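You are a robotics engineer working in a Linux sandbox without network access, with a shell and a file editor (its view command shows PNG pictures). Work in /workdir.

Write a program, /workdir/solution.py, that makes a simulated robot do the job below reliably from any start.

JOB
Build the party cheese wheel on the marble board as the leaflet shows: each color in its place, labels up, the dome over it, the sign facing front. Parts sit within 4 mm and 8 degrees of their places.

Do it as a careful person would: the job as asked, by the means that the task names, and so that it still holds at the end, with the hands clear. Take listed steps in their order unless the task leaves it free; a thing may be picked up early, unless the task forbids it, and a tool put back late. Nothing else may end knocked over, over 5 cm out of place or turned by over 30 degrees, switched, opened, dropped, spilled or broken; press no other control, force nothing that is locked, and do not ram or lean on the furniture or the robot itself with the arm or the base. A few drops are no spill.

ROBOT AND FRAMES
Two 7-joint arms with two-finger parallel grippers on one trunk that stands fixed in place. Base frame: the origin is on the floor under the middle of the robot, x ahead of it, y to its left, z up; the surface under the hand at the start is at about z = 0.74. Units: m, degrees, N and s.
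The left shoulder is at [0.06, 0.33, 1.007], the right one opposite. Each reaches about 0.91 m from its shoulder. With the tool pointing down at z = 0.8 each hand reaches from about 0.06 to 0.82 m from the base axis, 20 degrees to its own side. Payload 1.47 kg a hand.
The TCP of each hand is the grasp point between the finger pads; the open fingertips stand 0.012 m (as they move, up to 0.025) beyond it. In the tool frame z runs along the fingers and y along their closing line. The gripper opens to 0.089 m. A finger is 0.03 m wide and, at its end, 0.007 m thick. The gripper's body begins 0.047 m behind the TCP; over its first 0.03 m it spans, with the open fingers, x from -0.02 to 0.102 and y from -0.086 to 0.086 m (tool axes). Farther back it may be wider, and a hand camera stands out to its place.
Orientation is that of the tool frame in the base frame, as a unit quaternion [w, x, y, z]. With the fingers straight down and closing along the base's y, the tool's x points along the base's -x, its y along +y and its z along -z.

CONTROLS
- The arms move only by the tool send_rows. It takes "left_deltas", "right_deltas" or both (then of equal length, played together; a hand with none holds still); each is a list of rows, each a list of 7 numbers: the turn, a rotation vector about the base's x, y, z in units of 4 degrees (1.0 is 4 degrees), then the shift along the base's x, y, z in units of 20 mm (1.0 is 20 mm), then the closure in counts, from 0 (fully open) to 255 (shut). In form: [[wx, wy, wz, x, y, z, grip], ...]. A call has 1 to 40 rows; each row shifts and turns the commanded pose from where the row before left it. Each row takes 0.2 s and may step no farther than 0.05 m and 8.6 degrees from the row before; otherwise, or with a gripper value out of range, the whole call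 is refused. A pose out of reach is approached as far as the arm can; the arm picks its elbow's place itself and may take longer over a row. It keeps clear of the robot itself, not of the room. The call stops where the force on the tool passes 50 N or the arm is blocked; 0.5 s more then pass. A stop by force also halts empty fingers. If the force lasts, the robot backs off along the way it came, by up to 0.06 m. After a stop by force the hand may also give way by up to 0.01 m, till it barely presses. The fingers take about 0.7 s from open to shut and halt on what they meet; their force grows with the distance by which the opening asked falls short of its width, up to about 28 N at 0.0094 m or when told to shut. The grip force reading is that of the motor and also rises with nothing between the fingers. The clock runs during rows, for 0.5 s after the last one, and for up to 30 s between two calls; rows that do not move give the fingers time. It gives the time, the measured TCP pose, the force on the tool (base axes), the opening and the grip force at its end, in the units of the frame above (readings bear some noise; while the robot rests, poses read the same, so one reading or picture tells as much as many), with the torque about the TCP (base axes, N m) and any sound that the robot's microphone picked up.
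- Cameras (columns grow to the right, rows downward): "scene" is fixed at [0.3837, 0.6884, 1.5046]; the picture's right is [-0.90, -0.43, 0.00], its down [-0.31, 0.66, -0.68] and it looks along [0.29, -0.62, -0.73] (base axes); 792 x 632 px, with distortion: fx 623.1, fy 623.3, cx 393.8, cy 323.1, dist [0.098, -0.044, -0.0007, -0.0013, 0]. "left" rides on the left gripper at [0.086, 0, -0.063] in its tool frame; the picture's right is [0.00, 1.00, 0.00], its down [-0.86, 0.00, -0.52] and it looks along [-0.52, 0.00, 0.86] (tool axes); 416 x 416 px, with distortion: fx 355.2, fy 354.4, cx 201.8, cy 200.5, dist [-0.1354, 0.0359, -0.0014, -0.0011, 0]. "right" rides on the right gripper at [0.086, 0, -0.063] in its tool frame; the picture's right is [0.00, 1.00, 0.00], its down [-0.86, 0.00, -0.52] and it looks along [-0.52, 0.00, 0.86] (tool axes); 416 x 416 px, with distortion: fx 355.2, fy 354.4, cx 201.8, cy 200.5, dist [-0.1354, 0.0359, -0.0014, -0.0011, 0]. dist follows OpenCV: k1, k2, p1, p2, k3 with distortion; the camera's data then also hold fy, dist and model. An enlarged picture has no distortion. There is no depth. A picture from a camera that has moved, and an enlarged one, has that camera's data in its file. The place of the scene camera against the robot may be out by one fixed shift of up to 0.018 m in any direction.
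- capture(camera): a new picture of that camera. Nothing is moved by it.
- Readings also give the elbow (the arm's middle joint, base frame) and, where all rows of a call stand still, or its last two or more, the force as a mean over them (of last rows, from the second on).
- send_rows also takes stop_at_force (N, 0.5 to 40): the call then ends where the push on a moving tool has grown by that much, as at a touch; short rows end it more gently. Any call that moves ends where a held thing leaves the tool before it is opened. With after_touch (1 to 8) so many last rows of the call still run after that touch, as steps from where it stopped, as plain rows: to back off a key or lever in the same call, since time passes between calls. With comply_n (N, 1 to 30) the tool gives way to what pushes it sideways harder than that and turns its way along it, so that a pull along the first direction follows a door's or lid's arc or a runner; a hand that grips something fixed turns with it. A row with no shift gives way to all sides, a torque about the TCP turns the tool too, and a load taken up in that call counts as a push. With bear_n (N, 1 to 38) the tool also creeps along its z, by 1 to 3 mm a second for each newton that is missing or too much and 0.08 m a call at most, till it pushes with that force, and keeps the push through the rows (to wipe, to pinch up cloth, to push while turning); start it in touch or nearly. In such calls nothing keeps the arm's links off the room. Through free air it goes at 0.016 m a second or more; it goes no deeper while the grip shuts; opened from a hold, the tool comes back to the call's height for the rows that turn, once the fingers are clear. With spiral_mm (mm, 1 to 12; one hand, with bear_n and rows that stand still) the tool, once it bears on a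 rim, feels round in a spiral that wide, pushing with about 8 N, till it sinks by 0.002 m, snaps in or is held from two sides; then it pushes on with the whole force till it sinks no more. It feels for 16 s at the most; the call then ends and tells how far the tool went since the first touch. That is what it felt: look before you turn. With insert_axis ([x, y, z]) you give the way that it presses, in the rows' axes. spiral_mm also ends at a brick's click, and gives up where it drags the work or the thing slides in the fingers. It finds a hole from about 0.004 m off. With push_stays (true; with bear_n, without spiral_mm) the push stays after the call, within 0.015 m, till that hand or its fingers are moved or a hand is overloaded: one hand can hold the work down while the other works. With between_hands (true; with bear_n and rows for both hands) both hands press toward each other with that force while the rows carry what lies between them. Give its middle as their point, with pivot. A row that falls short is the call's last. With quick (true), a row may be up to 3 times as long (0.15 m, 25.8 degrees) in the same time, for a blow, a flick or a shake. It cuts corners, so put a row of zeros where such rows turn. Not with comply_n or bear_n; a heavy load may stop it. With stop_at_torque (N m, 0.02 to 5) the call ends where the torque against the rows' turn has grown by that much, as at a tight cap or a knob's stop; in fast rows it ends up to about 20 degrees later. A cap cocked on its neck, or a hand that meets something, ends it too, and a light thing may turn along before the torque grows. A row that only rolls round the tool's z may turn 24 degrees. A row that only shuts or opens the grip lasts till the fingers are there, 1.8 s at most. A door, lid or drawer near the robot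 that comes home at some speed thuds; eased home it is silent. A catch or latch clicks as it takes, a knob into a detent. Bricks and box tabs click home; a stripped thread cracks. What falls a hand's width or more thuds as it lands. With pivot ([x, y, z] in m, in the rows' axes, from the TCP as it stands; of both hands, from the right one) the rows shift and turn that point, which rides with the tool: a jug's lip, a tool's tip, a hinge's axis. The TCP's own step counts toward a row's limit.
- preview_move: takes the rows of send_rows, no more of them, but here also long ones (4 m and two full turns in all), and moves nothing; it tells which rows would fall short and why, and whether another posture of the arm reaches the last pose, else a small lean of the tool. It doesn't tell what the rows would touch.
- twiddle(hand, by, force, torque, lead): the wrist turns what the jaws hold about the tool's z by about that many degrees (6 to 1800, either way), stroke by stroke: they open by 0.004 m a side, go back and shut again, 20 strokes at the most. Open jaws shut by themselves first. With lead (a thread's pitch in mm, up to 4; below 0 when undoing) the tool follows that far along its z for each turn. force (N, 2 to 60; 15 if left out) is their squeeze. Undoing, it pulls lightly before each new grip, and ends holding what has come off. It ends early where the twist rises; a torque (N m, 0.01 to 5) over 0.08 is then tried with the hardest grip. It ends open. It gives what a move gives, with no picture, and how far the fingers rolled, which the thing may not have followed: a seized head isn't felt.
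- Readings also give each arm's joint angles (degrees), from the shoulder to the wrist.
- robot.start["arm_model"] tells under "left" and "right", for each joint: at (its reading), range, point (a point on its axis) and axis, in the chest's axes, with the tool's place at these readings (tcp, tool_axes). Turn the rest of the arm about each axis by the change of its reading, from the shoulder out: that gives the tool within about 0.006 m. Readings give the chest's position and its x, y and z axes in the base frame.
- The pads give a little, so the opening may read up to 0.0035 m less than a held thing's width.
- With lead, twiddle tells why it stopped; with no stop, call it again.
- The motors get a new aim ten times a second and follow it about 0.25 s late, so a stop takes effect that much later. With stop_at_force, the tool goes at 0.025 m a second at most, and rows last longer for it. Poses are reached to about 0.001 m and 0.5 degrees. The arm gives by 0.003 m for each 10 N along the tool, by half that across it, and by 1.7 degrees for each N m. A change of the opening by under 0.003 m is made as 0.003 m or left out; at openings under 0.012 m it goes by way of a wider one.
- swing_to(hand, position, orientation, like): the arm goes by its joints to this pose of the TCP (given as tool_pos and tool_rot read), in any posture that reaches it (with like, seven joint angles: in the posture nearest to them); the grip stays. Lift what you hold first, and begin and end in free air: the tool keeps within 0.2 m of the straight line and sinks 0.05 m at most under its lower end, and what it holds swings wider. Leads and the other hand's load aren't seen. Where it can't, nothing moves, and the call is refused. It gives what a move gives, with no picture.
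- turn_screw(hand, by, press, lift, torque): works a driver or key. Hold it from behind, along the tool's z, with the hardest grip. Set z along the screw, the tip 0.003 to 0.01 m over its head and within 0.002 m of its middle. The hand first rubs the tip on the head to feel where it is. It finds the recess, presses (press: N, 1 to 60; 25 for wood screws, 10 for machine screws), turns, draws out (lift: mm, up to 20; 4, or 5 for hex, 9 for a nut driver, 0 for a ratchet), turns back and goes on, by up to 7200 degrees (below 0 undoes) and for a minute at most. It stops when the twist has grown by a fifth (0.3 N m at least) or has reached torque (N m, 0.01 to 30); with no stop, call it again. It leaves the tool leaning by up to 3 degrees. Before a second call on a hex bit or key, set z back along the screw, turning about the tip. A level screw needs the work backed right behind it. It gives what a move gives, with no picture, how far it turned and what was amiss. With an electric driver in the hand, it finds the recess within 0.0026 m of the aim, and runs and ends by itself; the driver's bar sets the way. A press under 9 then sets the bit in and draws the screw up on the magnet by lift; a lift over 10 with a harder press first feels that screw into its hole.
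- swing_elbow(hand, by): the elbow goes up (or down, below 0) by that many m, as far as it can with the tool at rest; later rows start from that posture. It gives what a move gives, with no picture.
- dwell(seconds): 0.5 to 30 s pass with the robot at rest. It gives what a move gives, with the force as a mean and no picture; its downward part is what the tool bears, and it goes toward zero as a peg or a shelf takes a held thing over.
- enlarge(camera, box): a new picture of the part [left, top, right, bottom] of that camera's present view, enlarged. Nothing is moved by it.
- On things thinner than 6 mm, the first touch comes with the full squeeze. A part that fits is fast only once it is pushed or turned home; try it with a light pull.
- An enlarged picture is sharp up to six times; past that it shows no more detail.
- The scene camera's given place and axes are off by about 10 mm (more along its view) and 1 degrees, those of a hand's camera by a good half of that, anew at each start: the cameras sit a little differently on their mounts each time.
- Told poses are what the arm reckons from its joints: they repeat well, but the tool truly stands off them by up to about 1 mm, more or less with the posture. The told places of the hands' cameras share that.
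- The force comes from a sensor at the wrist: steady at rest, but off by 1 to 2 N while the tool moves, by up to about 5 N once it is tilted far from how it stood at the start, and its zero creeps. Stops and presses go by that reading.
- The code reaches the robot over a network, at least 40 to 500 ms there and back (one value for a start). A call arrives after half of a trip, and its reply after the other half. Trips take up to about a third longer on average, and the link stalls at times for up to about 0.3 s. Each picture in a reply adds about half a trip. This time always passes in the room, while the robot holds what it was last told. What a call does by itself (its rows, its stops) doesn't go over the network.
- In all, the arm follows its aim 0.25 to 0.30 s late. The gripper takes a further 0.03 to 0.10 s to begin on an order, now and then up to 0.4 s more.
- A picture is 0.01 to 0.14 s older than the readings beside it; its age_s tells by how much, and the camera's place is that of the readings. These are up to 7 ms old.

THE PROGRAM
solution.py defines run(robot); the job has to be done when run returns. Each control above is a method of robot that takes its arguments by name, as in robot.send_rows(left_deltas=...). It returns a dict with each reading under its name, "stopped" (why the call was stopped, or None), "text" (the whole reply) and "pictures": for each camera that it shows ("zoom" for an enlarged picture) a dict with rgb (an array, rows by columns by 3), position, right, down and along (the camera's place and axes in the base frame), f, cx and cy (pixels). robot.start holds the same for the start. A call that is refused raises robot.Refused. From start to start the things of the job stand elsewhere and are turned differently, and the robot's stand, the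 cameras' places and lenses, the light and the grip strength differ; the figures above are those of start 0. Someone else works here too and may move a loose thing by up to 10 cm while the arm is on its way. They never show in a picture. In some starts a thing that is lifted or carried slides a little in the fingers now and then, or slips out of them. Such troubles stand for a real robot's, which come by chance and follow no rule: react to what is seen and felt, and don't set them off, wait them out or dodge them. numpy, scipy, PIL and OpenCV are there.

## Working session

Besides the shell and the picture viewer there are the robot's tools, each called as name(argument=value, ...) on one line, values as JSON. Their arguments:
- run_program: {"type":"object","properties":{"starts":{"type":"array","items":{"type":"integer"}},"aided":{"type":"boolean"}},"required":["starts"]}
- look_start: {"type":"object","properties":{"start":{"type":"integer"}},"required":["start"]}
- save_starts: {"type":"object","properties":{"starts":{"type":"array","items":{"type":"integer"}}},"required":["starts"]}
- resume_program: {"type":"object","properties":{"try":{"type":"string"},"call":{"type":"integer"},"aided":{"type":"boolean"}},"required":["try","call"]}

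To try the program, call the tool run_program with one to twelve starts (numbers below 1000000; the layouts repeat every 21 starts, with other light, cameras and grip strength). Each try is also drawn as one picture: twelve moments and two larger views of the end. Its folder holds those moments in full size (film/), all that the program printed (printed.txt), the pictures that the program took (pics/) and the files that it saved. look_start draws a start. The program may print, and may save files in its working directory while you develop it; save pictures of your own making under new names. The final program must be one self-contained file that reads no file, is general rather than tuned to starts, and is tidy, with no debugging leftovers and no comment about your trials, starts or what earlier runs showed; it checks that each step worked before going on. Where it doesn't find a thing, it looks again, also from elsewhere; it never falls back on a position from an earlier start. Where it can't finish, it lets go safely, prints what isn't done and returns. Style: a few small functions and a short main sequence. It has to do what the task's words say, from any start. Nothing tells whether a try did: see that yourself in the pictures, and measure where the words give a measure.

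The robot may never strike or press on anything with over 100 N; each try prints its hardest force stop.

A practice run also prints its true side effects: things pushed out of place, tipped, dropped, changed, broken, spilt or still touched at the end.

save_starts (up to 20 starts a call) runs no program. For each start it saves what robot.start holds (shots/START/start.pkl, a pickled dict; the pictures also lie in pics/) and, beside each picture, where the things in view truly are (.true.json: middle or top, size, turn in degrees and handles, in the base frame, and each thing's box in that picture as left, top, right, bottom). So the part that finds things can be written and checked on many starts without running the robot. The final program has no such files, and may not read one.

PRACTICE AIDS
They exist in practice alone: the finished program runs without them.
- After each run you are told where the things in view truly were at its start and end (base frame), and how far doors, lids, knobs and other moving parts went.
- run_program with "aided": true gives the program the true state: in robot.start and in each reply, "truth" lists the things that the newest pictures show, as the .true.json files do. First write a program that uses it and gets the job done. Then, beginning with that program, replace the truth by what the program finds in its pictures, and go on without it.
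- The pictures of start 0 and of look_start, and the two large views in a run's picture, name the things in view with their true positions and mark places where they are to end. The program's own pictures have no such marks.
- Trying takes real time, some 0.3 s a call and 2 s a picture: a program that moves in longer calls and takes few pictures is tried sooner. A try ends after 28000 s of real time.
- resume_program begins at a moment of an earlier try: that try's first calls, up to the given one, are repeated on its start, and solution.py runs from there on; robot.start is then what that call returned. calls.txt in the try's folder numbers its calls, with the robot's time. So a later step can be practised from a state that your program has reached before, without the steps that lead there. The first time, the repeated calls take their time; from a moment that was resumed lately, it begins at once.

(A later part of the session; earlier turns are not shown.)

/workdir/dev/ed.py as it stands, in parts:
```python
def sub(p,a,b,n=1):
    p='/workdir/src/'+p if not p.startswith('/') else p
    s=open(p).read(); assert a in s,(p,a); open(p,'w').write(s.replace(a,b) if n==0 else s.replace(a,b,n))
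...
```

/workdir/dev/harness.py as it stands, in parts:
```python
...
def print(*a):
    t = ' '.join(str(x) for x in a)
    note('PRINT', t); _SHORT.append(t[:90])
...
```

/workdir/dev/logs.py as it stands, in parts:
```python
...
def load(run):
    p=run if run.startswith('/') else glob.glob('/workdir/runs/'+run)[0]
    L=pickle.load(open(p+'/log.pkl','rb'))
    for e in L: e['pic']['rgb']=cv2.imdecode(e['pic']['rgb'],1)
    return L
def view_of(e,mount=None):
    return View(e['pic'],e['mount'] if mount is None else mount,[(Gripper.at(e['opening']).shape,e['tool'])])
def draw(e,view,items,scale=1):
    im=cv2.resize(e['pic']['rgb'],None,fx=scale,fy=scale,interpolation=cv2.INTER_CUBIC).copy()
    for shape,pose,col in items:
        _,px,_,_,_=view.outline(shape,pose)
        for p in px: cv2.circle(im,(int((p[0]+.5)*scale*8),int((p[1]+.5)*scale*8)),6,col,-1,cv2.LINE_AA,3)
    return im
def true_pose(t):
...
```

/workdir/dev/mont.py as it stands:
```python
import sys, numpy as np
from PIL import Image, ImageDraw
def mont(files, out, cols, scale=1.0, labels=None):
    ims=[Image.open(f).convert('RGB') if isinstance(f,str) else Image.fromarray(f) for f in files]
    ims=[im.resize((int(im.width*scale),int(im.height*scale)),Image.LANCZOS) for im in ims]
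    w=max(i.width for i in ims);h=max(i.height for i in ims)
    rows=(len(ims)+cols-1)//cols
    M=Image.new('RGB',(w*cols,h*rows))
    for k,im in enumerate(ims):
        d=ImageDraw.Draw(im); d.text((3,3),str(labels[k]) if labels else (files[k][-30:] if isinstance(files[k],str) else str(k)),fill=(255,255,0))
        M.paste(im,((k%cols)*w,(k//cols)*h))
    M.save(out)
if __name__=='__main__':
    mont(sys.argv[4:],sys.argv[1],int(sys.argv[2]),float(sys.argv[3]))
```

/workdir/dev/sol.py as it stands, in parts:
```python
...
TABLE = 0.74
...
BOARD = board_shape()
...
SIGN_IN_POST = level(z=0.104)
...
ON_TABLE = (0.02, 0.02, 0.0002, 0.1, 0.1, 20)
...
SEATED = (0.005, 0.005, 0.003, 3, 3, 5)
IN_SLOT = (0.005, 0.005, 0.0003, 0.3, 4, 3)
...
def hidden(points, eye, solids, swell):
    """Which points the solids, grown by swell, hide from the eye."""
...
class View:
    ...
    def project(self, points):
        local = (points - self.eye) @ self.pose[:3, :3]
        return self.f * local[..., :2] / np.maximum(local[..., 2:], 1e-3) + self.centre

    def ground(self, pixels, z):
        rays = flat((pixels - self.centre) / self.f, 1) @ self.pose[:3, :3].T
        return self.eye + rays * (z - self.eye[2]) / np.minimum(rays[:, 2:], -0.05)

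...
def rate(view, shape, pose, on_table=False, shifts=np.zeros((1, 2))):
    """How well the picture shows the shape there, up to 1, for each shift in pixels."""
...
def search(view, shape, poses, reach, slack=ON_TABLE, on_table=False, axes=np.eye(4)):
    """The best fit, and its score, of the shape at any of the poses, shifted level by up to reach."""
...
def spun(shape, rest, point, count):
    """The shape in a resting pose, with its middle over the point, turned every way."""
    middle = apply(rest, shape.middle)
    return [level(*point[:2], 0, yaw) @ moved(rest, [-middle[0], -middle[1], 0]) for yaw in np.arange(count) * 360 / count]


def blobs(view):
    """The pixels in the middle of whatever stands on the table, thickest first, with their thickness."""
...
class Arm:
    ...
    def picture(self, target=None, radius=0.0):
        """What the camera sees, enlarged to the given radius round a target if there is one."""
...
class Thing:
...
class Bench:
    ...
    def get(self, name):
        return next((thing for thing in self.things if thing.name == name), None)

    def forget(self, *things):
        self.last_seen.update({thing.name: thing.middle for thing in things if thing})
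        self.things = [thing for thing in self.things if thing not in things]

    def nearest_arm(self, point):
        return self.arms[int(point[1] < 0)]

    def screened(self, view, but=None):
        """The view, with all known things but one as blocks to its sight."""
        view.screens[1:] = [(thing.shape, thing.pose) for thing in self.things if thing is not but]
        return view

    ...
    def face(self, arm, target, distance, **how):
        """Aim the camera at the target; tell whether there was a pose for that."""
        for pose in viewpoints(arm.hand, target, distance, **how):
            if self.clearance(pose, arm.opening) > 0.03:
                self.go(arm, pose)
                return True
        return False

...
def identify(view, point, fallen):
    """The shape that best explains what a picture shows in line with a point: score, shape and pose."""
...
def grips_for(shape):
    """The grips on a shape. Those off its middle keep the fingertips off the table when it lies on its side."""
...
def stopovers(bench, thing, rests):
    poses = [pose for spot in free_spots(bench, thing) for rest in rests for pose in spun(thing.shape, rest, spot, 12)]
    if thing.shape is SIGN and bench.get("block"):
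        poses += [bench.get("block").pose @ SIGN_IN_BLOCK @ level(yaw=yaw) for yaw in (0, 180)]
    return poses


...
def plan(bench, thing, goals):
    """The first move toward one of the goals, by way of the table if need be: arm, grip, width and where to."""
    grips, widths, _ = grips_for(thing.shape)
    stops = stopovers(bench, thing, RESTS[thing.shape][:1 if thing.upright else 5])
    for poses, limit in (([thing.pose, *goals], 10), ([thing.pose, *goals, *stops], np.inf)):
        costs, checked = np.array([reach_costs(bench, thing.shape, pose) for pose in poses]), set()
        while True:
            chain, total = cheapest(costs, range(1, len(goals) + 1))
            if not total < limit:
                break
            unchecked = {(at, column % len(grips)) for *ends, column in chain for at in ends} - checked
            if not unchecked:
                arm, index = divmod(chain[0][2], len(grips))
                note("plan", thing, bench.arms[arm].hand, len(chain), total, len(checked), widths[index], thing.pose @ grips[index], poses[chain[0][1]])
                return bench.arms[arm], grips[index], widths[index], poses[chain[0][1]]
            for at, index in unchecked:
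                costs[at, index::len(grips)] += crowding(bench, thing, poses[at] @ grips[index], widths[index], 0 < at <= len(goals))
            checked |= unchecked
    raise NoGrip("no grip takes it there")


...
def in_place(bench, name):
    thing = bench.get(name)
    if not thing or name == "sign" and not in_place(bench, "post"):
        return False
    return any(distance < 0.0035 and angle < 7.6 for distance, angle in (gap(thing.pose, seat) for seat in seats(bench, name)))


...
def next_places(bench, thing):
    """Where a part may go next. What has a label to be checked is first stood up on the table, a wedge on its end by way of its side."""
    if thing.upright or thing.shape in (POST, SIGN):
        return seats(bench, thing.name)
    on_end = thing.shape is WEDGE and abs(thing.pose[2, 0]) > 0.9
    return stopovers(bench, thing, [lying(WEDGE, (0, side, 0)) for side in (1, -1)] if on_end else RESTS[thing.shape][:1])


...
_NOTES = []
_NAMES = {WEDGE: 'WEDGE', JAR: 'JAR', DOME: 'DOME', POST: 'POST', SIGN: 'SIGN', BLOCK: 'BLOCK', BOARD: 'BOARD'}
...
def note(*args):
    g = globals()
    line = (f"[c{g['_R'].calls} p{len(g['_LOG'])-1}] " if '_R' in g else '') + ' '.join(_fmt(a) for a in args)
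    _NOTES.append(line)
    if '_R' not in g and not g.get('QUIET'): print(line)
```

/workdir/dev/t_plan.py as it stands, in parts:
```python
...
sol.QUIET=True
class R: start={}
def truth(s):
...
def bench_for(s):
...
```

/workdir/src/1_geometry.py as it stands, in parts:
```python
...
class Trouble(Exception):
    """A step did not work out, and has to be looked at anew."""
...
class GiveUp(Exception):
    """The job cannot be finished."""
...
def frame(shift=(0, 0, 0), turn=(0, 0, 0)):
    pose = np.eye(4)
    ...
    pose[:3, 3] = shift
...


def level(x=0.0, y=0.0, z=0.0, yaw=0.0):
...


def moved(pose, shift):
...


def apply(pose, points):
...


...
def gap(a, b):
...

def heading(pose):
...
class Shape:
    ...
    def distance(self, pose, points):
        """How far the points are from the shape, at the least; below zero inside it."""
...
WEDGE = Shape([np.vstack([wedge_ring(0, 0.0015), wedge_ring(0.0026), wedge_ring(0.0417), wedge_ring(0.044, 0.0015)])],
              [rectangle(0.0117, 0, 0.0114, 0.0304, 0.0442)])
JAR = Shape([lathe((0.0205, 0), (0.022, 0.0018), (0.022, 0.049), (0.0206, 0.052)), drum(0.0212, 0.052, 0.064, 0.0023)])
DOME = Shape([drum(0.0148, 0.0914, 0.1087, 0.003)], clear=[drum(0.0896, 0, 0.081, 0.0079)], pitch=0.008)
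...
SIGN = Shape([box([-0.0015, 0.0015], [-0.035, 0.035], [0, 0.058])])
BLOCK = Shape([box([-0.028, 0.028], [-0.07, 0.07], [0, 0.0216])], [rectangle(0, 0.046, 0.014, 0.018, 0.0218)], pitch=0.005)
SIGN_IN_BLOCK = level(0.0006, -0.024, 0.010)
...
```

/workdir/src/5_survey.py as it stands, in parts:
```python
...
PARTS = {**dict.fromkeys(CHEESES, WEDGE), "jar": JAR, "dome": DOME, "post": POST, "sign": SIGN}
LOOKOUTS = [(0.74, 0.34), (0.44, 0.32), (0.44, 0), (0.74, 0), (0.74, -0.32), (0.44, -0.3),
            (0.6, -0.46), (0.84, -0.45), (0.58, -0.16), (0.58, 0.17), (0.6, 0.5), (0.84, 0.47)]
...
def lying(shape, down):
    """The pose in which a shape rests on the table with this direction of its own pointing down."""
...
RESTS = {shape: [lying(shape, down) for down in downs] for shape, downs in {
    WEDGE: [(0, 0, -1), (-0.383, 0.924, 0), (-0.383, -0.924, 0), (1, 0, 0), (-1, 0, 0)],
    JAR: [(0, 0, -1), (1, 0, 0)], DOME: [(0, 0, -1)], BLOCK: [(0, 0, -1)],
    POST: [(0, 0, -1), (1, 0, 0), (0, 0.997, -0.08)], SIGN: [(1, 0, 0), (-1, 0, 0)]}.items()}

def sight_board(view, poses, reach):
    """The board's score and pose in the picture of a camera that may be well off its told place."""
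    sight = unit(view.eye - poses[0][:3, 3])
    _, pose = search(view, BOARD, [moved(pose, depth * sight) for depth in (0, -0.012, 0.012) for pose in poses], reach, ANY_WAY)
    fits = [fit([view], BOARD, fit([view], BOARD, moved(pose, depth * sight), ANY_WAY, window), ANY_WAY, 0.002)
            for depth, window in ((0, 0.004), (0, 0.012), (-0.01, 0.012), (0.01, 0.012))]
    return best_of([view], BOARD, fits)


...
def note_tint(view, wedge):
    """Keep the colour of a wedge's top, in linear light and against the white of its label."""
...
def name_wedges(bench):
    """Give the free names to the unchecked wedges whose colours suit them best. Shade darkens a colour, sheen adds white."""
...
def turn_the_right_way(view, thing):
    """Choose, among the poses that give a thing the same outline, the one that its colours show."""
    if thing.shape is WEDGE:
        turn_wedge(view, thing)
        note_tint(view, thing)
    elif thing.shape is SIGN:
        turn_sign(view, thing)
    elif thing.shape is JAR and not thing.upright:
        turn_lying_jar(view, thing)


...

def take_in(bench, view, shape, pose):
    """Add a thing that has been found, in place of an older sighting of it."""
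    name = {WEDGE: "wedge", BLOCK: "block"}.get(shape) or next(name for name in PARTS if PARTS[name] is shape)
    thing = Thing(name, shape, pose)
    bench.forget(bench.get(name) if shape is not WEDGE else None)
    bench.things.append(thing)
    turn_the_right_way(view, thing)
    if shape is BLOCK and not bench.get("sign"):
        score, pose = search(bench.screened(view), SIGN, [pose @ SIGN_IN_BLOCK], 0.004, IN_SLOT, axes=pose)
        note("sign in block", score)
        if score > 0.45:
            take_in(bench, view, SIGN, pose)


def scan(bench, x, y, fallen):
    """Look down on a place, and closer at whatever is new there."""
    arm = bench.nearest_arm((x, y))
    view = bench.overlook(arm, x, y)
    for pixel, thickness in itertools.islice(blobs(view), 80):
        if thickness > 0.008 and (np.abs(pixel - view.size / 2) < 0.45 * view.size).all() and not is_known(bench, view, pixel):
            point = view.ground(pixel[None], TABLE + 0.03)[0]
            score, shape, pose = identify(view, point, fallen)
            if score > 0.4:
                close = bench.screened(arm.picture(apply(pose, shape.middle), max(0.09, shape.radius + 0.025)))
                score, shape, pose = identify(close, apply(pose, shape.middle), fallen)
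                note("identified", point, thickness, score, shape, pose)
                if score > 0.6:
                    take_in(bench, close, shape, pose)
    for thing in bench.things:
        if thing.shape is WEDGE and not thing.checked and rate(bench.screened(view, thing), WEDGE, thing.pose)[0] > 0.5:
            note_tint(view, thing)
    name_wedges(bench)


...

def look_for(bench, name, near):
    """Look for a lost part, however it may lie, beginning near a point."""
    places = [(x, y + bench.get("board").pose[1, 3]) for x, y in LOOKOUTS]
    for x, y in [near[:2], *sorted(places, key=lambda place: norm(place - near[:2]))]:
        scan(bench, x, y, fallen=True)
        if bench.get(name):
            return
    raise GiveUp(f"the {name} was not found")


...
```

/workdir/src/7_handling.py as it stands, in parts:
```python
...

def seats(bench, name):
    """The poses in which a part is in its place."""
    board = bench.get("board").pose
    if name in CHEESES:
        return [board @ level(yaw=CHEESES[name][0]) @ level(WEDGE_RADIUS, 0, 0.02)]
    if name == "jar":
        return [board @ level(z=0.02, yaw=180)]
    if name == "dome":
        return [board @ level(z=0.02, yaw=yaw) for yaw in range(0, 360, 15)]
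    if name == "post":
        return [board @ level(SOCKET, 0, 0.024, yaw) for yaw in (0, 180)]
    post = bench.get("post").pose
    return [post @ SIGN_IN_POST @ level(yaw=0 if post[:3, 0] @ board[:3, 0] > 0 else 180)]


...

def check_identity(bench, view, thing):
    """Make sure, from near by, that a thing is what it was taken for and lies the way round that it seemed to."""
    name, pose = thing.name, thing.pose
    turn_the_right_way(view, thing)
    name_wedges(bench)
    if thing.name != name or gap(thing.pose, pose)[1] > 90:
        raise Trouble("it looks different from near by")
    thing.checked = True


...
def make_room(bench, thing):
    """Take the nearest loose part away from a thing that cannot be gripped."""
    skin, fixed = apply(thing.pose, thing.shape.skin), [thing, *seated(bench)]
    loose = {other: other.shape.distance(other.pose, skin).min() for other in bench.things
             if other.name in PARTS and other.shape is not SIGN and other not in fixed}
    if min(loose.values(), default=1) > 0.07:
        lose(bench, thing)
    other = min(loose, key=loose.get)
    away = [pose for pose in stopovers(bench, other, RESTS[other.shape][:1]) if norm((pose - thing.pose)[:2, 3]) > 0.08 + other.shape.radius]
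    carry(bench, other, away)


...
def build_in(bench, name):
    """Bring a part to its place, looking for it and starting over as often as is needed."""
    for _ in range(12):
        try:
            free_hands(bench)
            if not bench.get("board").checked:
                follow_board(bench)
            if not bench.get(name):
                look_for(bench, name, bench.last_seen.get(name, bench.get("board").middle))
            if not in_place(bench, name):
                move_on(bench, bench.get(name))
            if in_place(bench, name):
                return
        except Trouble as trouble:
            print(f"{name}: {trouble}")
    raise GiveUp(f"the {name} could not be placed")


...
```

```bash
cd /workdir/dev && python3 - <<'EOF'
from ed import *
s=open('/workdir/src/7_handling.py').read()
i=s.index('def seats('); j=s.index('def check_identity')
seatcode=s[i:j]
open('/workdir/src/7_handling.py','w').write(s[:i]+s[j:])
sub('5_survey.py','def sight_board(',seatcode+'def sight_board(')
block('5_survey.py','def take_in(','def scan(','''def take_in(bench, view, shape, pose):
    """Add a thing that has been found, in place of an older sighting of it."""
    name = {WEDGE: "wedge", BLOCK: "block"}.get(shape) or next(name for name in PARTS if PARTS[name] is shape)
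    thing = Thing(name, shape, pose)
    bench.forget(bench.get(name) if shape is not WEDGE else None)
    bench.things.append(thing)
    turn_the_right_way(view, thing)


def look_in_holder(bench, name, pose):
    """Add a part if it is seen at a pose in which something would hold it."""
    shape, middle = PARTS[name], apply(pose, PARTS[name].middle)
    arm = bench.nearest_arm(middle)
    if bench.face(arm, middle, 0.25, slants=(32, 24, 40, 16, 48)):
        view = bench.screened(arm.picture(middle, shape.radius + 0.02))
        score, pose = refit(view, shape, pose, SEATED)
        note("in holder", name, score, pose)
        if score > 0.62:
            take_in(bench, view, shape, pose)
            name_wedges(bench)


''')
sub('5_survey.py','''            note_tint(view, thing)
    name_wedges(bench)
''','''            note_tint(view, thing)
    name_wedges(bench)
    block = bench.get("block")
    if block and not bench.get("sign") and norm(block.middle[:2] - [x, y]) < 0.25:
        look_in_holder(bench, "sign", block.pose @ SIGN_IN_BLOCK)
''')
block('5_survey.py','def look_for(',None,'''def look_for(bench, name):
    """Look for a lost part, however it may lie, beginning where it was last seen."""
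    board, seat = bench.get("board"), seats(bench, name)[0]
    near = bench.last_seen.get(name, board.middle)[:2]
    if norm(near - seat[:2, 3]) < 0.03:
        look_in_holder(bench, name, seat)
    places = [(x, y + board.pose[1, 3]) for x, y in LOOKOUTS]
    for x, y in [near, *sorted(places, key=lambda place: norm(place - near))]:
        if not bench.get(name):
            scan(bench, x, y, fallen=True)
    if not bench.get(name):
        raise GiveUp(f"the {name} was not found")


def lose(bench, thing):
    block = bench.get("block")
    bench.forget(thing, block if block and thing.shape is SIGN and norm(block.middle - thing.middle) < 0.05 else None)
    raise Trouble("it is no longer where it was")


def refit(view, shape, pose, slack):
    """The score and pose of a shape that is known to be near a pose. An upright sign may lean in its slot."""
    if shape is SIGN and pose[2, 2] > 0.95:
        return search(view, SIGN, [pose @ frame(turn=(0, lean, 0)) for lean in (0, -3, 3)], 0.006, IN_SLOT, axes=pose)
    middle = apply(pose, shape.middle)
    score, found = search(view, shape, [level(*middle, yaw) @ moved(pose, -middle) for yaw in (0, -12, 12)], 0.012, slack)
    round_thing = shape in (JAR, DOME) and pose[2, 2] > 0.95
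    return score, found @ level(yaw=round_thing * (heading(pose) - heading(found)))


def locate(bench, arm, thing, slack=ON_TABLE, margin=-1.0):
    """Measure a thing anew from where the hand is, and return the picture. It has moved if that fits better by the margin."""
    view = bench.screened(arm.picture(thing.middle, thing.shape.radius + 0.02), thing)
    score, pose = refit(view, thing.shape, thing.pose, slack)
    note("locate", thing, score, pose)
    if score < 0.45:
        lose(bench, thing)
    if score > rate(view, thing.shape, thing.pose)[0] + margin:
        thing.pose = pose
    return view
''')
sub('7_handling.py','look_for(bench, name, bench.last_seen.get(name, bench.get("board").middle))','look_for(bench, name)')
sub('7_handling.py','''    if min(loose.values(), default=1) > 0.07:
        lose(bench, thing)
''','''    if min(loose.values(), default=1) > 0.07:
        bench.forget(thing)
        raise Trouble("there is no room to grip it")
''')
sub('/workdir/dev/t_plan.py','class R: start={}',"class R: start=pickle.load(open('/workdir/shots/0/start.pkl','rb'))")
EOF
./build.sh && (timeout 550 python3 t_plan.py "range(0,10)" > /tmp/a.txt 2>&1 & timeout 550 python3 t_plan.py "[10,11,12,13,15,16,17,18,19,20]" > /tmp/b.txt 2>&1; wait; cat /tmp/a.txt /tmp/b.txt)
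```

```text
0 cheddar:l6.6/w52/l30 wine:r11.9/w52/l-0>(7s) wine:r7.4/w52/l45/e1 dome:l4.5/w30/l30 post:r5.2/w32/l30 sign:r5.3/w70/l30
1 cheddar:l6.6/w52/l30 wine:r7.9/w52/l45/e1(3s) dome:l4.5/w30/l30 post:r5.1/w32/l30 sign:r5.4/w70/l45
2 wine:r8.2/w52/l45/e1 dome:l4.2/w30/l15 post:r4.6/w32/l30 sign:r4.4/w70/l30
3 wine:r8.7/w52/l30/e6 dome:l4.2/w30/l15 post:r4.5/w32/l30 sign:r4.6/w70/l30
4 pepper:r6.8/w52/l30 cheddar:l6.6/w52/l30 wine:r9.0/w52/l30/e6 dome:l4.2/w30/l15 post:r5.2/w32/l30 sign:r5.3/w70/l30
5 sage:r8.4/w52/l15>(3s) wine:r8.4/w52/l30/e6(3s) dome:l5.9/w30/l45 post:r4.2/w32/l15 sign:r4.2/w70/l15
6 cheddar:l8.4/w52/l15> wine:l7.7/w52/l45/e1 dome:l4.5/w30/l30 post:r4.3/w32/l15 sign:r4.2/w70/l15
7 wine:r8.1/w52/l45/e1 dome:l4.2/w30/l15 post:r4.6/w32/l30 sign:r4.3/w70/l30
8 edam:r6.5/w52/l30 wine:r7.8/w52/l45/e1(3s) dome:l4.2/w30/l15 post:r4.5/w32/l30 sign:r4.8/w70/l30
9 brie:l8.4/w52/l15>(4s) wine:r7.8/w52/l45/e1 dome:l4.5/w30/l30 post:r4.7/w32/l30 sign:r5.2/w70/l30
10 brie:l9.0/w52/l30> wine:r8.0/w52/l45/e1(4s) dome:l4.5/w30/l30 post:r4.5/w32/l30 sign:r4.6/w70/l30
11 wine:r11.7/w52/l15>(7s) wine:l7.7/w52/l45/e1 dome:l4.2/w30/l15 post:l5.5/w32/l30 sign:r4.2/w70/l15
12 smoked:l7.7/w52/l15 wine:l7.6/w52/l45/e1 dome:l4.5/w30/l30 post:r4.2/w32/l15 sign:r4.0/w70/l15
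13 wine:l9.3/w52/l45/e1 dome:l4.8/w30/l30 post:r4.3/w32/l15 sign:r4.3/w70/l30
15 wine:r7.9/w52/l45/e1 dome:l4.5/w30/l30 post:r4.5/w32/l30 sign:r4.4/w70/l30
16 cheddar:l8.4/w52/l15> brie:r6.8/w52/l30 wine:r7.9/w52/l45/e1 jar:r7.1/w44/l30 dome:l4.7/w30/l30 post:r4.7/w32/l30 sign:r4.6/w70/l30
17 wine:r8.1/w52/l45/e1 dome:l4.5/w30/l30 post:r4.5/w32/l30 sign:r4.7/w70/l30
18 wine:r7.7/w52/l45/e1 dome:l4.5/w30/l30 post:r5.3/w32/l30 sign:r5.7/w70/l30
19 wine:l8.0/w52/l45/e1(3s) dome:l4.5/w30/l30 post:r4.3/w32/l15 sign:r4.2/w70/l15
20 wine:r11.6/w52/l15>(6s) wine:r7.5/w52/l45/e1 dome:l4.4/w30/l15 post:r6.8/w12/l30 sign:r4.7/w70/l30
```

```bash
cd /workdir/dev && cat > t_fall.py <<'EOF'
from t_plan import *
rng=np.random.default_rng(int(sys.argv[3]) if len(sys.argv)>3 else 0)
def desc(p): return f"{p[2,0]:+.1f},{p[2,1]:+.1f},{p[2,2]:+.1f}"
for s in eval(sys.argv[1]):
  for n in sys.argv[2].split(','):
    sh=PARTS[n]; rests=list(RESTS[sh][(sh is not SIGN):])
    if sh is WEDGE: rests.append(lying(WEDGE,(0,0,1)))
    for rest in rests:
        b=bench_for(s)
        if not b.get(n): continue
        for m in PARTS:
            if m==n: break
            if b.get(m): b.get(m).pose=seats(b,m)[0]
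        th=b.get(n)
        for _ in range(200):
            p=spun(sh,rest,th.middle+rng.normal(0,.03,3),36)[rng.integers(36)]
            if min(o.shape.distance(o.pose,apply(p,sh.skin)).min() for o in b.things if o is not th)>0.004: break
        th.pose=p; out=[]; t0=time.time()
        room=min(o.shape.distance(o.pose,apply(p,sh.skin)).min() for o in b.things if o is not th)
        for k in range(6):
            try: arm,grip,w,goal=plan(b,th,next_places(b,th))
            except Trouble: out.append('FAIL'); break
            l=sol._NOTES[-1].split(); t1=th.pose@grip; t2=goal@grip
            tilt=lambda t:np.degrees(np.arccos(-t[2,2]))
            out.append(f"{arm.hand[0]}{l[3]}:{float(l[4]):.1f}/w{w*1000:.0f}/c{grips_for(sh)[2][np.argmin(np.abs(grips_for(sh)[0]-grip).sum((1,2)))]:.1f}/t{tilt(t1):.0f}>{tilt(t2):.0f}[{desc(goal)}]")
            th.pose=goal
            if sh is WEDGE and abs(goal[2,1])>.99:
                r=RESTS[WEDGE][1 if goal[2,1]<0 else 2]; c=spun(WEDGE,r,th.middle,72); th.pose=min(c,key=lambda q:gap(q,goal)[1])
            if in_place(b,n): break
        print(s,n,f'[{desc(rest)}] room {room*1000:.0f}',*out,f'{time.time()-t0:.0f}s',flush=True)
EOF
(timeout 570 python3 t_fall.py "[0,3,5,8]" cheddar,jar,post,sign > /tmp/a.txt 2>&1 & timeout 570 python3 t_fall.py "[1,2,11,13]" edam,jar,post,sign 1 > /tmp/b.txt 2>&1; wait; cat /tmp/a.txt /tmp/b.txt)
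```

```text
0 cheddar [+0.4,-0.9,+0.0] room 64 l2:15.1/w44/c1.0/t22>45[+1.0,+0.0,+0.0] l1:8.0/w44/c1.0/t60>30[+0.0,-1.0,+0.0] l1:11.2/w52/c3.5/t37>60[+0.0,+0.0,+1.0] l1:6.6/w52/c0.5/t30>30[+0.0,+0.0,+1.0] 12s
0 cheddar [+0.4,+0.9,+0.0] room 76 l2:15.1/w44/c1.0/t22>45[+1.0,+0.0,+0.0] l1:8.0/w44/c1.0/t30>60[+0.0,+1.0,+0.0] l1:10.6/w52/c3.5/t37>60[+0.0,+0.0,+1.0] r1:4.4/w52/c0.3/t15>15[+0.0,+0.0,+1.0] 12s
0 cheddar [-1.0,+0.0,+0.0] room 45 l2:13.0/w44/c1.0/t15>15[-1.0,+0.0,+0.0] l1:8.0/w44/c1.0/t30>60[+0.0,-1.0,+0.0] l1:10.6/w52/c3.5/t37>60[+0.0,+0.0,+1.0] l1:6.6/w52/c0.5/t30>30[+0.0,+0.0,+1.0] 13s
0 cheddar [+1.0,+0.0,+0.0] room 25 l1:8.2/w44/c1.2/t30>60[+0.0,+1.0,+0.0] l1:10.8/w52/c3.5/t37>60[+0.0,+0.0,+1.0] r1:5.7/w52/c0.5/t30>30[+0.0,+0.0,+1.0] 6s
0 cheddar [+0.0,+0.0,-1.0] room 73 l2:20.9/w52/c3.4/t30>62[+0.4,-0.9,+0.0] l1:10.7/w52/c3.5/t37>60[+0.0,+0.0,+1.0] l1:6.6/w52/c0.5/t30>30[+0.0,+0.0,+1.0] 8s
0 jar [-1.0,+0.0,+0.0] room 26 r1:7.0/w44/c0.0/t30>60[+0.0,+0.0,+1.0] r1:4.8/w44/c0.7/t15>15[+0.0,+0.0,+1.0] 3s
0 post [-1.0,+0.0,+0.0] room 50 r1:12.8/w32/c2.5/t60>30[+0.0,+0.0,+1.0] 1s
0 post [+0.0,-1.0,+0.1] room 50 r2:12.7/w12/c1.0/t25>60[+0.0,+0.0,+1.0] l1:5.0/w32/c0.2/t30>30[+0.0,+0.0,+1.0] 1s
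0 sign [-1.0,+0.0,+0.0] room 25 r1:11.8/w70/c3.4/t30>60[+0.0,+0.0,+1.0] 1s
0 sign [+1.0,+0.0,+0.0] room 4 FAIL 1s
3 cheddar [+0.4,-0.9,+0.0] room 22 l1:11.1/w52/c3.5/t37>60[+0.0,+0.0,+1.0] l1:5.1/w52/c0.3/t15>15[+0.0,+0.0,+1.0] 5s
3 cheddar [+0.4,+0.9,+0.0] room 5 l1:11.1/w52/c3.5/t37>60[+0.0,+0.0,+1.0] l1:4.8/w52/c0.3/t15>15[+0.0,+0.0,+1.0] 4s
3 cheddar [-1.0,+0.0,+0.0] room 37 l1:8.0/w44/c1.0/t30>60[+0.0,-1.0,+0.0] l1:14.9/w52/c3.7/t49>45[+0.0,+0.0,+1.0] l1:5.2/w52/c0.2/t0>0[+0.0,+0.0,+1.0] 7s
3 cheddar [+1.0,+0.0,+0.0] room 69 l1:8.0/w44/c1.0/t30>60[+0.0,-1.0,+0.0] l2:14.9/w44/c1.0/t22>45[+1.0,+0.0,+0.0] r1:8.1/w44/c1.0/t30>60[+0.0,+1.0,+0.0] r2:14.8/w44/c1.0/t37>30[+1.0,+0.0,+0.0] r1:8.1/w44/c1.0/t30>60[+0.0,+1.0,+0.0] r2:14.8/w44/c1.0/t37>30[+1.0,+0.0,+0.0] 20s
3 cheddar [+0.0,+0.0,-1.0] room 31 l2:21.6/w52/c3.4/t30>62[+0.4,+0.9,+0.0] l1:10.8/w52/c3.5/t37>60[+0.0,+0.0,+1.0] l1:4.8/w52/c0.3/t15>15[+0.0,+0.0,+1.0] 8s
3 jar [-1.0,+0.0,+0.0] room 4 r2:11.1/w44/c0.0/t21>21[-1.0,+0.0,+0.0] r1:6.9/w44/c0.0/t33>60[+0.0,+0.0,+1.0] r1:4.8/w44/c0.7/t15>15[+0.0,+0.0,+1.0] 12s
3 post [-1.0,+0.0,+0.0] room 40 r2:18.5/w32/c2.2/t0>0[-1.0,+0.0,+0.0] r1:10.9/w32/c2.5/t60>30[+0.0,+0.0,+1.0] 2s
3 post [+0.0,-1.0,+0.1] room 45 r1:9.7/w12/c1.0/t25>60[+0.0,+0.0,+1.0] 0s
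3 sign [-1.0,+0.0,+0.0] room 18 r2:20.5/w70/c3.0/t0>0[-1.0,+0.0,+0.0] r1:11.9/w70/c3.4/t60>30[+0.0,+0.0,+1.0] 9s
3 sign [+1.0,+0.0,+0.0] room 14 FAIL 1s
5 cheddar [+0.4,-0.9,+0.0] room 32 l1:10.6/w52/c3.5/t37>60[+0.0,+0.0,+1.0] r1:5.4/w52/c0.2/t0>0[+0.0,+0.0,+1.0] 5s
5 cheddar [+0.4,+0.9,+0.0] room 18 r1:10.2/w52/c3.4/t62>30[+0.0,+0.0,+1.0] r1:4.5/w52/c0.2/t0>0[+0.0,+0.0,+1.0] 5s
5 cheddar [-1.0,+0.0,+0.0] room 40 r1:7.8/w44/c1.0/t30>60[+0.0,-1.0,+0.0] r1:11.0/w52/c3.5/t37>60[+0.0,+0.0,+1.0] r1:4.4/w52/c0.3/t15>15[+0.0,+0.0,+1.0] 6s
5 cheddar [+1.0,+0.0,+0.0] room 30 r1:7.8/w44/c1.0/t30>60[+0.0,+1.0,+0.0] l1:10.7/w52/c3.5/t37>60[+0.0,+0.0,+1.0] r1:4.4/w52/c0.3/t15>15[+0.0,+0.0,+1.0] 6s
5 cheddar [+0.0,+0.0,-1.0] room 50 FAIL 5s
5 jar [-1.0,+0.0,+0.0] room 96 r1:6.8/w44/c0.0/t30>60[+0.0,+0.0,+1.0] r1:4.8/w44/c0.7/t15>15[+0.0,+0.0,+1.0] 4s
5 post [-1.0,+0.0,+0.0] room 28 r2:15.4/w32/c2.5/t30>60[+0.0,+0.0,+1.0] r1:4.2/w32/c0.2/t15>15[+0.0,+0.0,+1.0] 1s
5 post [+0.0,-1.0,+0.1] room 14 r2:13.9/w12/c1.0/t20>20[+0.0,-1.0,+0.1] r1:8.8/w12/c1.0/t55>30[+0.0,+0.0,+1.0] 2s
5 sign [-1.0,+0.0,+0.0] room 8 r2:20.7/w70/c3.4/t30>30[-1.0,+0.0,+0.0] l1:11.3/w70/c3.4/t30>60[+0.0,+0.0,+1.0] 2s
5 sign [+1.0,+0.0,+0.0] room 4 FAIL 1s
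8 cheddar [+0.4,-0.9,+0.0] room 51 l2:16.2/w44/c1.0/t8>8[+0.4,-0.9,+0.0] l1:11.1/w52/c3.4/t62>30[+0.0,+0.0,+1.0] l1:5.2/w52/c0.2/t0>0[+0.0,+0.0,+1.0] 13s
8 cheddar [+0.4,+0.9,+0.0] room 35 r1:15.7/w52/c3.7/t49>45[+0.0,+0.0,+1.0] l1:4.8/w52/c0.3/t15>15[+0.0,+0.0,+1.0] 9s
8 cheddar [-1.0,+0.0,+0.0] room 48 l1:8.5/w44/c1.0/t30>60[+0.0,-1.0,+0.0] r1:12.4/w52/c3.4/t62>30[+0.0,+0.0,+1.0] r1:4.4/w52/c0.3/t15>15[+0.0,+0.0,+1.0] 7s
8 cheddar [+1.0,+0.0,+0.0] room 67 l1:8.6/w44/c1.0/t30>60[+0.0,-1.0,+0.0] r1:11.5/w52/c3.5/t37>60[+0.0,+0.0,+1.0] l1:4.9/w52/c0.3/t15>15[+0.0,+0.0,+1.0] 5s
8 cheddar [+0.0,+0.0,-1.0] room 85 l2:21.0/w52/c3.4/t30>62[+0.4,-0.9,+0.0] l1:10.6/w52/c3.4/t62>30[+0.0,+0.0,+1.0] l1:5.2/w52/c0.2/t0>0[+0.0,+0.0,+1.0] 5s
8 jar [-1.0,+0.0,+0.0] room 50 r1:6.8/w44/c0.0/t30>60[+0.0,+0.0,+1.0] r1:4.8/w44/c0.7/t15>15[+0.0,+0.0,+1.0] 2s
8 post [-1.0,+0.0,+0.0] room 26 r2:19.3/w32/c3.0/t0>0[-1.0,+0.0,+0.0] r1:10.9/w32/c2.5/t60>30[+0.0,+0.0,+1.0] 2s
8 post [+0.0,-1.0,+0.1] room 30 r1:9.3/w12/c1.0/t25>60[+0.0,+0.0,+1.0] 0s
8 sign [-1.0,+0.0,+0.0] room 5 FAIL 1s
8 sign [+1.0,+0.0,+0.0] room -3 FAIL 1s
1 edam [+0.4,-0.9,+0.0] room 79 r2:14.4/w44/c1.0/t22>45[+1.0,+0.0,+0.0] r1:8.0/w44/c1.0/t30>60[+0.0,-1.0,+0.0] r1:10.6/w52/c3.5/t37>60[+0.0,+0.0,+1.0] r1:4.5/w52/c0.2/t0>0[+0.0,+0.0,+1.0] 13s
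1 edam [+0.4,+0.9,+0.0] room 77 l1:10.7/w52/c3.5/t37>60[+0.0,+0.0,+1.0] l1:4.4/w52/c0.3/t15>15[+0.0,+0.0,+1.0] 5s
1 edam [-1.0,+0.0,+0.0] room 78 l1:7.9/w44/c1.0/t30>60[+0.0,-1.0,+0.0] l1:10.8/w52/c3.5/t37>60[+0.0,+0.0,+1.0] l1:4.4/w52/c0.3/t15>15[+0.0,+0.0,+1.0] 8s
1 edam [+1.0,+0.0,+0.0] room 107 r1:7.8/w44/c1.0/t30>60[+0.0,+1.0,+0.0] r1:10.4/w52/c3.5/t37>60[+0.0,+0.0,+1.0] r1:4.5/w52/c0.2/t0>0[+0.0,+0.0,+1.0] 7s
1 edam [+0.0,+0.0,-1.0] room 95 l2:20.7/w52/c3.4/t30>62[+0.4,-0.9,+0.0] l1:10.6/w52/c3.5/t37>60[+0.0,+0.0,+1.0] l1:4.4/w52/c0.3/t15>15[+0.0,+0.0,+1.0] 11s
1 jar [-1.0,+0.0,+0.0] room 46 r1:7.2/w44/c0.0/t30>60[+0.0,+0.0,+1.0] r1:4.8/w44/c0.7/t15>15[+0.0,+0.0,+1.0] 3s
1 post [-1.0,+0.0,+0.0] room 50 r1:13.2/w32/c2.5/t60>30[+0.0,+0.0,+1.0] 1s
1 post [+0.0,-1.0,+0.1] room 50 r2:14.0/w12/c1.0/t25>60[+0.0,+0.0,+1.0] l1:5.0/w32/c0.2/t30>30[+0.0,+0.0,+1.0] 1s
1 sign [-1.0,+0.0,+0.0] room 5 r1:11.7/w70/c3.4/t30>60[+0.0,+0.0,+1.0] 1s
1 sign [+1.0,+0.0,+0.0] room 39 FAIL 1s
2 edam [+0.4,-0.9,+0.0] room 46 r2:15.5/w44/c1.3/t7>7[+0.4,-0.9,+0.0] l1:10.1/w52/c3.4/t62>30[+0.0,+0.0,+1.0] r1:4.4/w52/c0.3/t15>15[+0.0,+0.0,+1.0] 10s
2 edam [+0.4,+0.9,+0.0] room 50 r1:11.3/w52/c3.5/t37>60[+0.0,+0.0,+1.0] r1:4.4/w52/c0.3/t15>15[+0.0,+0.0,+1.0] 6s
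2 edam [-1.0,+0.0,+0.0] room 26 r1:8.7/w44/c1.0/t60>30[+0.0,+1.0,+0.0] r1:10.8/w52/c3.5/t37>60[+0.0,+0.0,+1.0] r1:4.4/w52/c0.3/t15>15[+0.0,+0.0,+1.0] 7s
2 edam [+1.0,+0.0,+0.0] room 34 r1:8.0/w44/c1.0/t30>60[+0.0,-1.0,+0.0] l1:10.6/w52/c3.5/t37>60[+0.0,+0.0,+1.0] r1:4.4/w52/c0.3/t15>15[+0.0,+0.0,+1.0] 6s
2 edam [+0.0,+0.0,-1.0] room 51 r2:23.0/w52/c3.9/t30>62[+0.4,+0.9,+0.0] l1:10.4/w52/c3.5/t37>60[+0.0,+0.0,+1.0] l1:4.4/w52/c0.3/t15>15[+0.0,+0.0,+1.0] 12s
2 jar [-1.0,+0.0,+0.0] room 5 r1:7.8/w44/c0.0/t45>45[+0.0,+0.0,+1.0] r1:4.8/w44/c0.7/t15>15[+0.0,+0.0,+1.0] 5s
2 post [-1.0,+0.0,+0.0] room 51 r2:14.4/w32/c2.5/t30>60[+0.0,+0.0,+1.0] r1:4.5/w32/c0.2/t30>30[+0.0,+0.0,+1.0] 1s
2 post [+0.0,-1.0,+0.1] room 28 r1:9.5/w12/c1.0/t25>60[+0.0,+0.0,+1.0] 0s
2 sign [-1.0,+0.0,+0.0] room 13 r2:20.4/w70/c3.0/t0>0[-1.0,+0.0,+0.0] l1:11.8/w70/c3.4/t30>60[+0.0,+0.0,+1.0] 4s
2 sign [+1.0,+0.0,+0.0] room 17 r3:28.5/w70/c3.0/t0>0[+1.0,+0.0,+0.0] r2:19.9/w70/c3.4/t60>30[+0.0,+0.0,+1.0] r1:7.8/w3/c2.0/t30>30[+0.0,+0.0,+1.0] 3s
11 edam [+0.4,-0.9,+0.0] room 87 r1:11.2/w52/c3.5/t37>60[+0.0,+0.0,+1.0] l1:4.4/w52/c0.3/t15>15[+0.0,+0.0,+1.0] 5s
11 edam [+0.4,+0.9,+0.0] room 134 r1:10.8/w52/c3.5/t37>60[+0.0,+0.0,+1.0] r1:4.4/w52/c0.3/t15>15[+0.0,+0.0,+1.0] 5s
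11 edam [-1.0,+0.0,+0.0] room 126 r1:7.8/w44/c1.0/t30>60[+0.0,-1.0,+0.0] r1:10.9/w52/c3.5/t37>60[+0.0,+0.0,+1.0] l1:4.4/w52/c0.3/t15>15[+0.0,+0.0,+1.0] 5s
11 edam [+1.0,+0.0,+0.0] room 166 r1:7.9/w44/c1.0/t30>60[+0.0,+1.0,+0.0] r2:14.9/w44/c1.0/t52>15[+1.0,+0.0,+0.0] l1:8.0/w44/c1.0/t30>60[+0.0,-1.0,+0.0] l1:11.5/w52/c3.4/t37>60[+0.0,+0.0,+1.0] l1:4.4/w52/c0.3/t15>15[+0.0,+0.0,+1.0] 12s
11 edam [+0.0,+0.0,-1.0] room 133 r2:21.2/w52/c3.5/t60>37[+0.4,-0.9,+0.0] l1:10.5/w52/c3.4/t62>30[+0.0,+0.0,+1.0] r1:4.4/w52/c0.3/t15>15[+0.0,+0.0,+1.0] 12s
11 jar [-1.0,+0.0,+0.0] room 50 r1:6.9/w44/c0.0/t30>60[+0.0,+0.0,+1.0] r1:4.8/w44/c0.7/t15>15[+0.0,+0.0,+1.0] 5s
11 post [-1.0,+0.0,+0.0] room 13 FAIL 1s
11 post [+0.0,-1.0,+0.1] room 26 r1:9.8/w12/c1.1/t40>45[+0.0,+0.0,+1.0] 0s
11 sign [-1.0,+0.0,+0.0] room 47 FAIL 1s
11 sign [+1.0,+0.0,+0.0] room 8 FAIL 0s
13 edam [+0.4,-0.9,+0.0] room 50 r1:10.8/w52/c3.4/t62>30[+0.0,+0.0,+1.0] l1:4.4/w52/c0.3/t15>15[+0.0,+0.0,+1.0] 5s
13 edam [+0.4,+0.9,+0.0] room 80 r1:11.0/w52/c3.5/t37>60[+0.0,+0.0,+1.0] r1:4.4/w52/c0.3/t15>15[+0.0,+0.0,+1.0] 4s
13 edam [-1.0,+0.0,+0.0] room 52 r1:7.8/w44/c1.0/t30>60[+0.0,-1.0,+0.0] r1:10.9/w52/c3.5/t37>60[+0.0,+0.0,+1.0] r1:4.5/w52/c0.2/t0>0[+0.0,+0.0,+1.0] 6s
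13 edam [+1.0,+0.0,+0.0] room 46 l1:9.2/w44/c1.0/t45>45[+0.0,+1.0,+0.0] r1:10.7/w52/c3.5/t37>60[+0.0,+0.0,+1.0] r1:4.4/w52/c0.3/t15>15[+0.0,+0.0,+1.0] 7s
13 edam [+0.0,+0.0,-1.0] room 50 r2:22.0/w52/c3.4/t30>62[+0.4,-0.9,+0.0] l1:10.6/w52/c3.5/t37>60[+0.0,+0.0,+1.0] l1:4.4/w52/c0.3/t15>15[+0.0,+0.0,+1.0] 10s
13 jar [-1.0,+0.0,+0.0] room 45 r1:8.3/w44/c0.0/t33>60[+0.0,+0.0,+1.0] r1:4.8/w44/c0.7/t15>15[+0.0,+0.0,+1.0] 5s
13 post [-1.0,+0.0,+0.0] room 51 l1:13.5/w32/c2.8/t60>30[+0.0,+0.0,+1.0] 0s
13 post [+0.0,-1.0,+0.1] room 50 r1:9.5/w12/c1.0/t40>45[+0.0,+0.0,+1.0] 0s
13 sign [-1.0,+0.0,+0.0] room 21 r2:21.3/w70/c3.4/t30>30[-1.0,+0.0,+0.0] l1:11.5/w70/c3.4/t30>60[+0.0,+0.0,+1.0] 2s
13 sign [+1.0,+0.0,+0.0] room 13 FAIL 0s
```

```bash
cd /workdir/dev && python3 - <<'EOF'
from ed import *
sub('6_plan.py','''    if thing.shape is SIGN and bench.get("block"):
        poses += [bench.get("block").pose @ SIGN_IN_BLOCK @ level(yaw=yaw) for yaw in (0, 180)]
    return poses''','''    holders = [(bench.get("block"), SIGN_IN_BLOCK), (bench.get("post"), SIGN_IN_POST)] if thing.shape is SIGN else []
    return poses + [holder.pose @ slot @ level(yaw=yaw) for holder, slot in holders if holder for yaw in (0, 180)]''')
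sub('6_plan.py','[:1 if thing.upright else 5]','[:1 if thing.upright else 3]')
sub('7_handling.py','''a wedge on its end by way of its side."""''','''a wedge on its rind by way of its side."""''')
sub('7_handling.py','''    on_end = thing.shape is WEDGE and abs(thing.pose[2, 0]) > 0.9
    return stopovers(bench, thing, [lying(WEDGE, (0, side, 0)) for side in (1, -1)] if on_end else''','''    on_rind = thing.shape is WEDGE and thing.pose[2, 0] < -0.9
    return stopovers(bench, thing, [lying(WEDGE, (0, side, 0)) for side in (1, -1)] if on_rind else''')
EOF
./build.sh; cat > t_ident.py <<'EOF'
# replay identification on logged overlook pictures
from logs import *
import sol,sys
sol.QUIET=True
for run in sys.argv[1:]:
    L=load(run); print(run)
    for i,e in enumerate(L):
        if not (e['caller'].startswith('overlook<scan<survey') or e['caller'].startswith('scan<survey')): continue
        v=view_of(e)
        for t in e['truth'] or []:
            r=true_pose(t)
            if not r or r[0] in (BOARD,SIGN): continue
            m=apply(r[1],r[0].middle); px=v.project(m)
            if not (np.abs(px-v.size/2)<(.45 if e['target'] is None else .2)*v.size).all(): continue
            if r[0] is not DOME and '-d' in sys.argv[0]: continue
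            if e['target'] is None:
                c=[(p,th) for p,th in itertools.islice(blobs(v),80) if th>.008 and hidden(apply(inv(r[1]),v.ground(p[None],TABLE+.001)),apply(inv(r[1]),v.eye),r[0].bulk,0.002)[0]]
                if not c: print(i,'  no blob',t['name']); continue
                pt=v.ground(c[0][0][None],TABLE+.03)[0]
            else: pt=m+np.random.normal(0,.003,3)
            sc,sh,p=identify(v,pt,False)
            err=norm(apply(p,sh.middle)-m)*1000
            if r[0] is DOME or sh is not r[0] or sc<.65 or err>3: print(i,'over' if e['target'] is None else 'zoom',t['name'],sol._NAMES[sh],round(sc,2),round(err,1),flush=True)
EOF
(timeout 570 python3 t_ident.py 015_start1 015_start2 015_start3 > /tmp/a.txt 2>&1 & timeout 570 python3 t_ident.py 015_start4 015_start5 015_start6 > /tmp/b.txt 2>&1; wait; cat /tmp/a.txt /tmp/b.txt)
```

```text
015_start1
12 over pepper cheese piece WEDGE 0.77 3.6
12 over cheese dome WEDGE 0.26 80.5
16 zoom cheese dome JAR 0.3 28.3
17 zoom cheese dome WEDGE 0.28 34.8
19 zoom cheese dome WEDGE 0.27 36.6
25 zoom cheese dome JAR 0.29 30.8
29 zoom cheese dome JAR 0.32 29.4
36 zoom cheese dome JAR 0.28 30.8
40 zoom cheese dome JAR 0.27 32.4
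45 over cheddar cheese piece WEDGE 0.85 3.1
45 over smoked cheese piece WEDGE 0.91 3.6
47 over wine cheese piece WEDGE 0.91 3.1
50 over brie cheese piece WEDGE 0.83 3.2
50 over smoked cheese piece WEDGE 0.0 39.3
51 over sign post POST 0.49 5.1
57 zoom sign post JAR 0.42 29.7
59 over fig jam jar JAR 0.81 5.1
62 over sign post BLOCK 0.65 109.6
63 over brie cheese piece WEDGE 0.91 3.6
63 over wine cheese piece WEDGE 0.86 3.4
63 over smoked cheese piece WEDGE 0.89 3.0
64 over smoked cheese piece WEDGE 0.87 3.2
64 over cheese dome BLOCK 0.26 60.5
68 over smoked cheese piece WEDGE 0.86 3.1
68 over cheese dome DOME 0.85 2.6
72 zoom cheese dome BLOCK 0.29 68.3
76 zoom cheese dome BLOCK 0.34 68.4
81 zoom cheese dome DOME 0.77 2.3
82 zoom cheese dome BLOCK 0.4 69.3
84 zoom cheese dome BLOCK 0.31 59.6
015_start2
12 over brie cheese piece WEDGE 0.0 27.5
12 over smoked cheese piece WEDGE 0.8 3.1
12 over cheese dome DOME 0.94 2.3
13 zoom cheese dome DOME 0.95 2.5
15 zoom smoked cheese piece WEDGE 0.78 3.2
19 over swiss cheese piece WEDGE 0.0 53.9
26 over fig jam jar JAR 0.75 3.4
29 over cheddar cheese piece WEDGE 0.64 13.6
015_start3
12 over cheese dome DOME 0.94 1.0
13 zoom cheese dome DOME 0.96 1.3
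21 over pepper cheese piece WEDGE 0.0 29.6
21 over swiss cheese piece WEDGE 0.0 42.1
25 over swiss cheese piece WEDGE 0.1 26.4
25 over fig jam jar JAR 0.85 3.7
25 over sign post WEDGE 0.0 112.5
30 over sign post WEDGE 0.0 96.1
015_start4
12 over pepper cheese piece WEDGE 0.0 70.8
12 over cheese dome DOME 0.93 1.5
17 zoom cheese dome JAR 0.37 27.5
20 zoom cheese dome JAR 0.32 27.1
24 zoom pepper cheese piece WEDGE 0.47 8.2
26 zoom cheese dome POST 0.39 5.9
35 over edam cheese piece WEDGE 0.0 32.9
35 over fig jam jar JAR 0.74 5.8
38 over fig jam jar BLOCK 0.19 57.5
42 over fig jam jar JAR 0.66 6.3
43 over sign post WEDGE 0.16 42.9
44 over sign post POST 0.54 1.5
53 over brie cheese piece BLOCK 0.28 52.3
53 over cheese dome DOME 0.41 16.9
54 zoom cheese dome DOME 0.9 2.1
015_start5
12 over pepper cheese piece WEDGE 0.0 54.4
12 over smoked cheese piece BLOCK 0.3 49.4
12 over cheese dome DOME 0.89 2.4
13 zoom cheese dome DOME 0.88 2.7
23 over wine cheese piece WEDGE 0.0 50.2
31 over fig jam jar WEDGE 0.0 28.9
32 over wine cheese piece DOME 0.14 91.6
35 over cheddar cheese piece WEDGE 0.0 24.5
35 over sign post POST 0.64 1.6
36 over cheddar cheese piece WEDGE 0.59 9.8
38 over cheese dome DOME 0.88 2.9
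39 zoom cheese dome DOME 0.85 2.9
015_start6
12 over brie cheese piece WEDGE 0.0 81.3
12 over cheese dome DOME 0.93 1.3
13 zoom cheese dome DOME 0.94 1.3
19 over wine cheese piece WEDGE 0.0 38.1
22 over brie cheese piece WEDGE 0.54 6.2
22 over sage cheese piece WEDGE 0.0 48.9
22 over sign post BLOCK 0.23 56.1
24 over fig jam jar JAR 0.89 4.5
```

```bash
cd /workdir/dev && cat > t_tmp.py <<'EOF'
from logs import *
ims=[]
for run,i in (('015_start1',12),('015_start1',64),('015_start1',68),('015_start4',53)):
    e=load(run)[i]; v=view_of(e); im=draw(e,v,[(*true_pose(t),(0,255,0)) for t in e['truth'] if 'dome' in t['name']])
    so=cv2.cvtColor((v.solid*255).astype(np.uint8),cv2.COLOR_GRAY2RGB)
    for p,th in itertools.islice(blobs(v),80):
        if th>.008: cv2.circle(so,p.tolist(),4,(255,0,0),-1)
    ims.append(np.vstack([cv2.resize(im,(500,500)),cv2.resize(so,(500,500))]))
cv2.imwrite('m1.png',np.hstack(ims)[:,:,::-1])
EOF
python3 t_tmp.py
```

```text
(no output)
```

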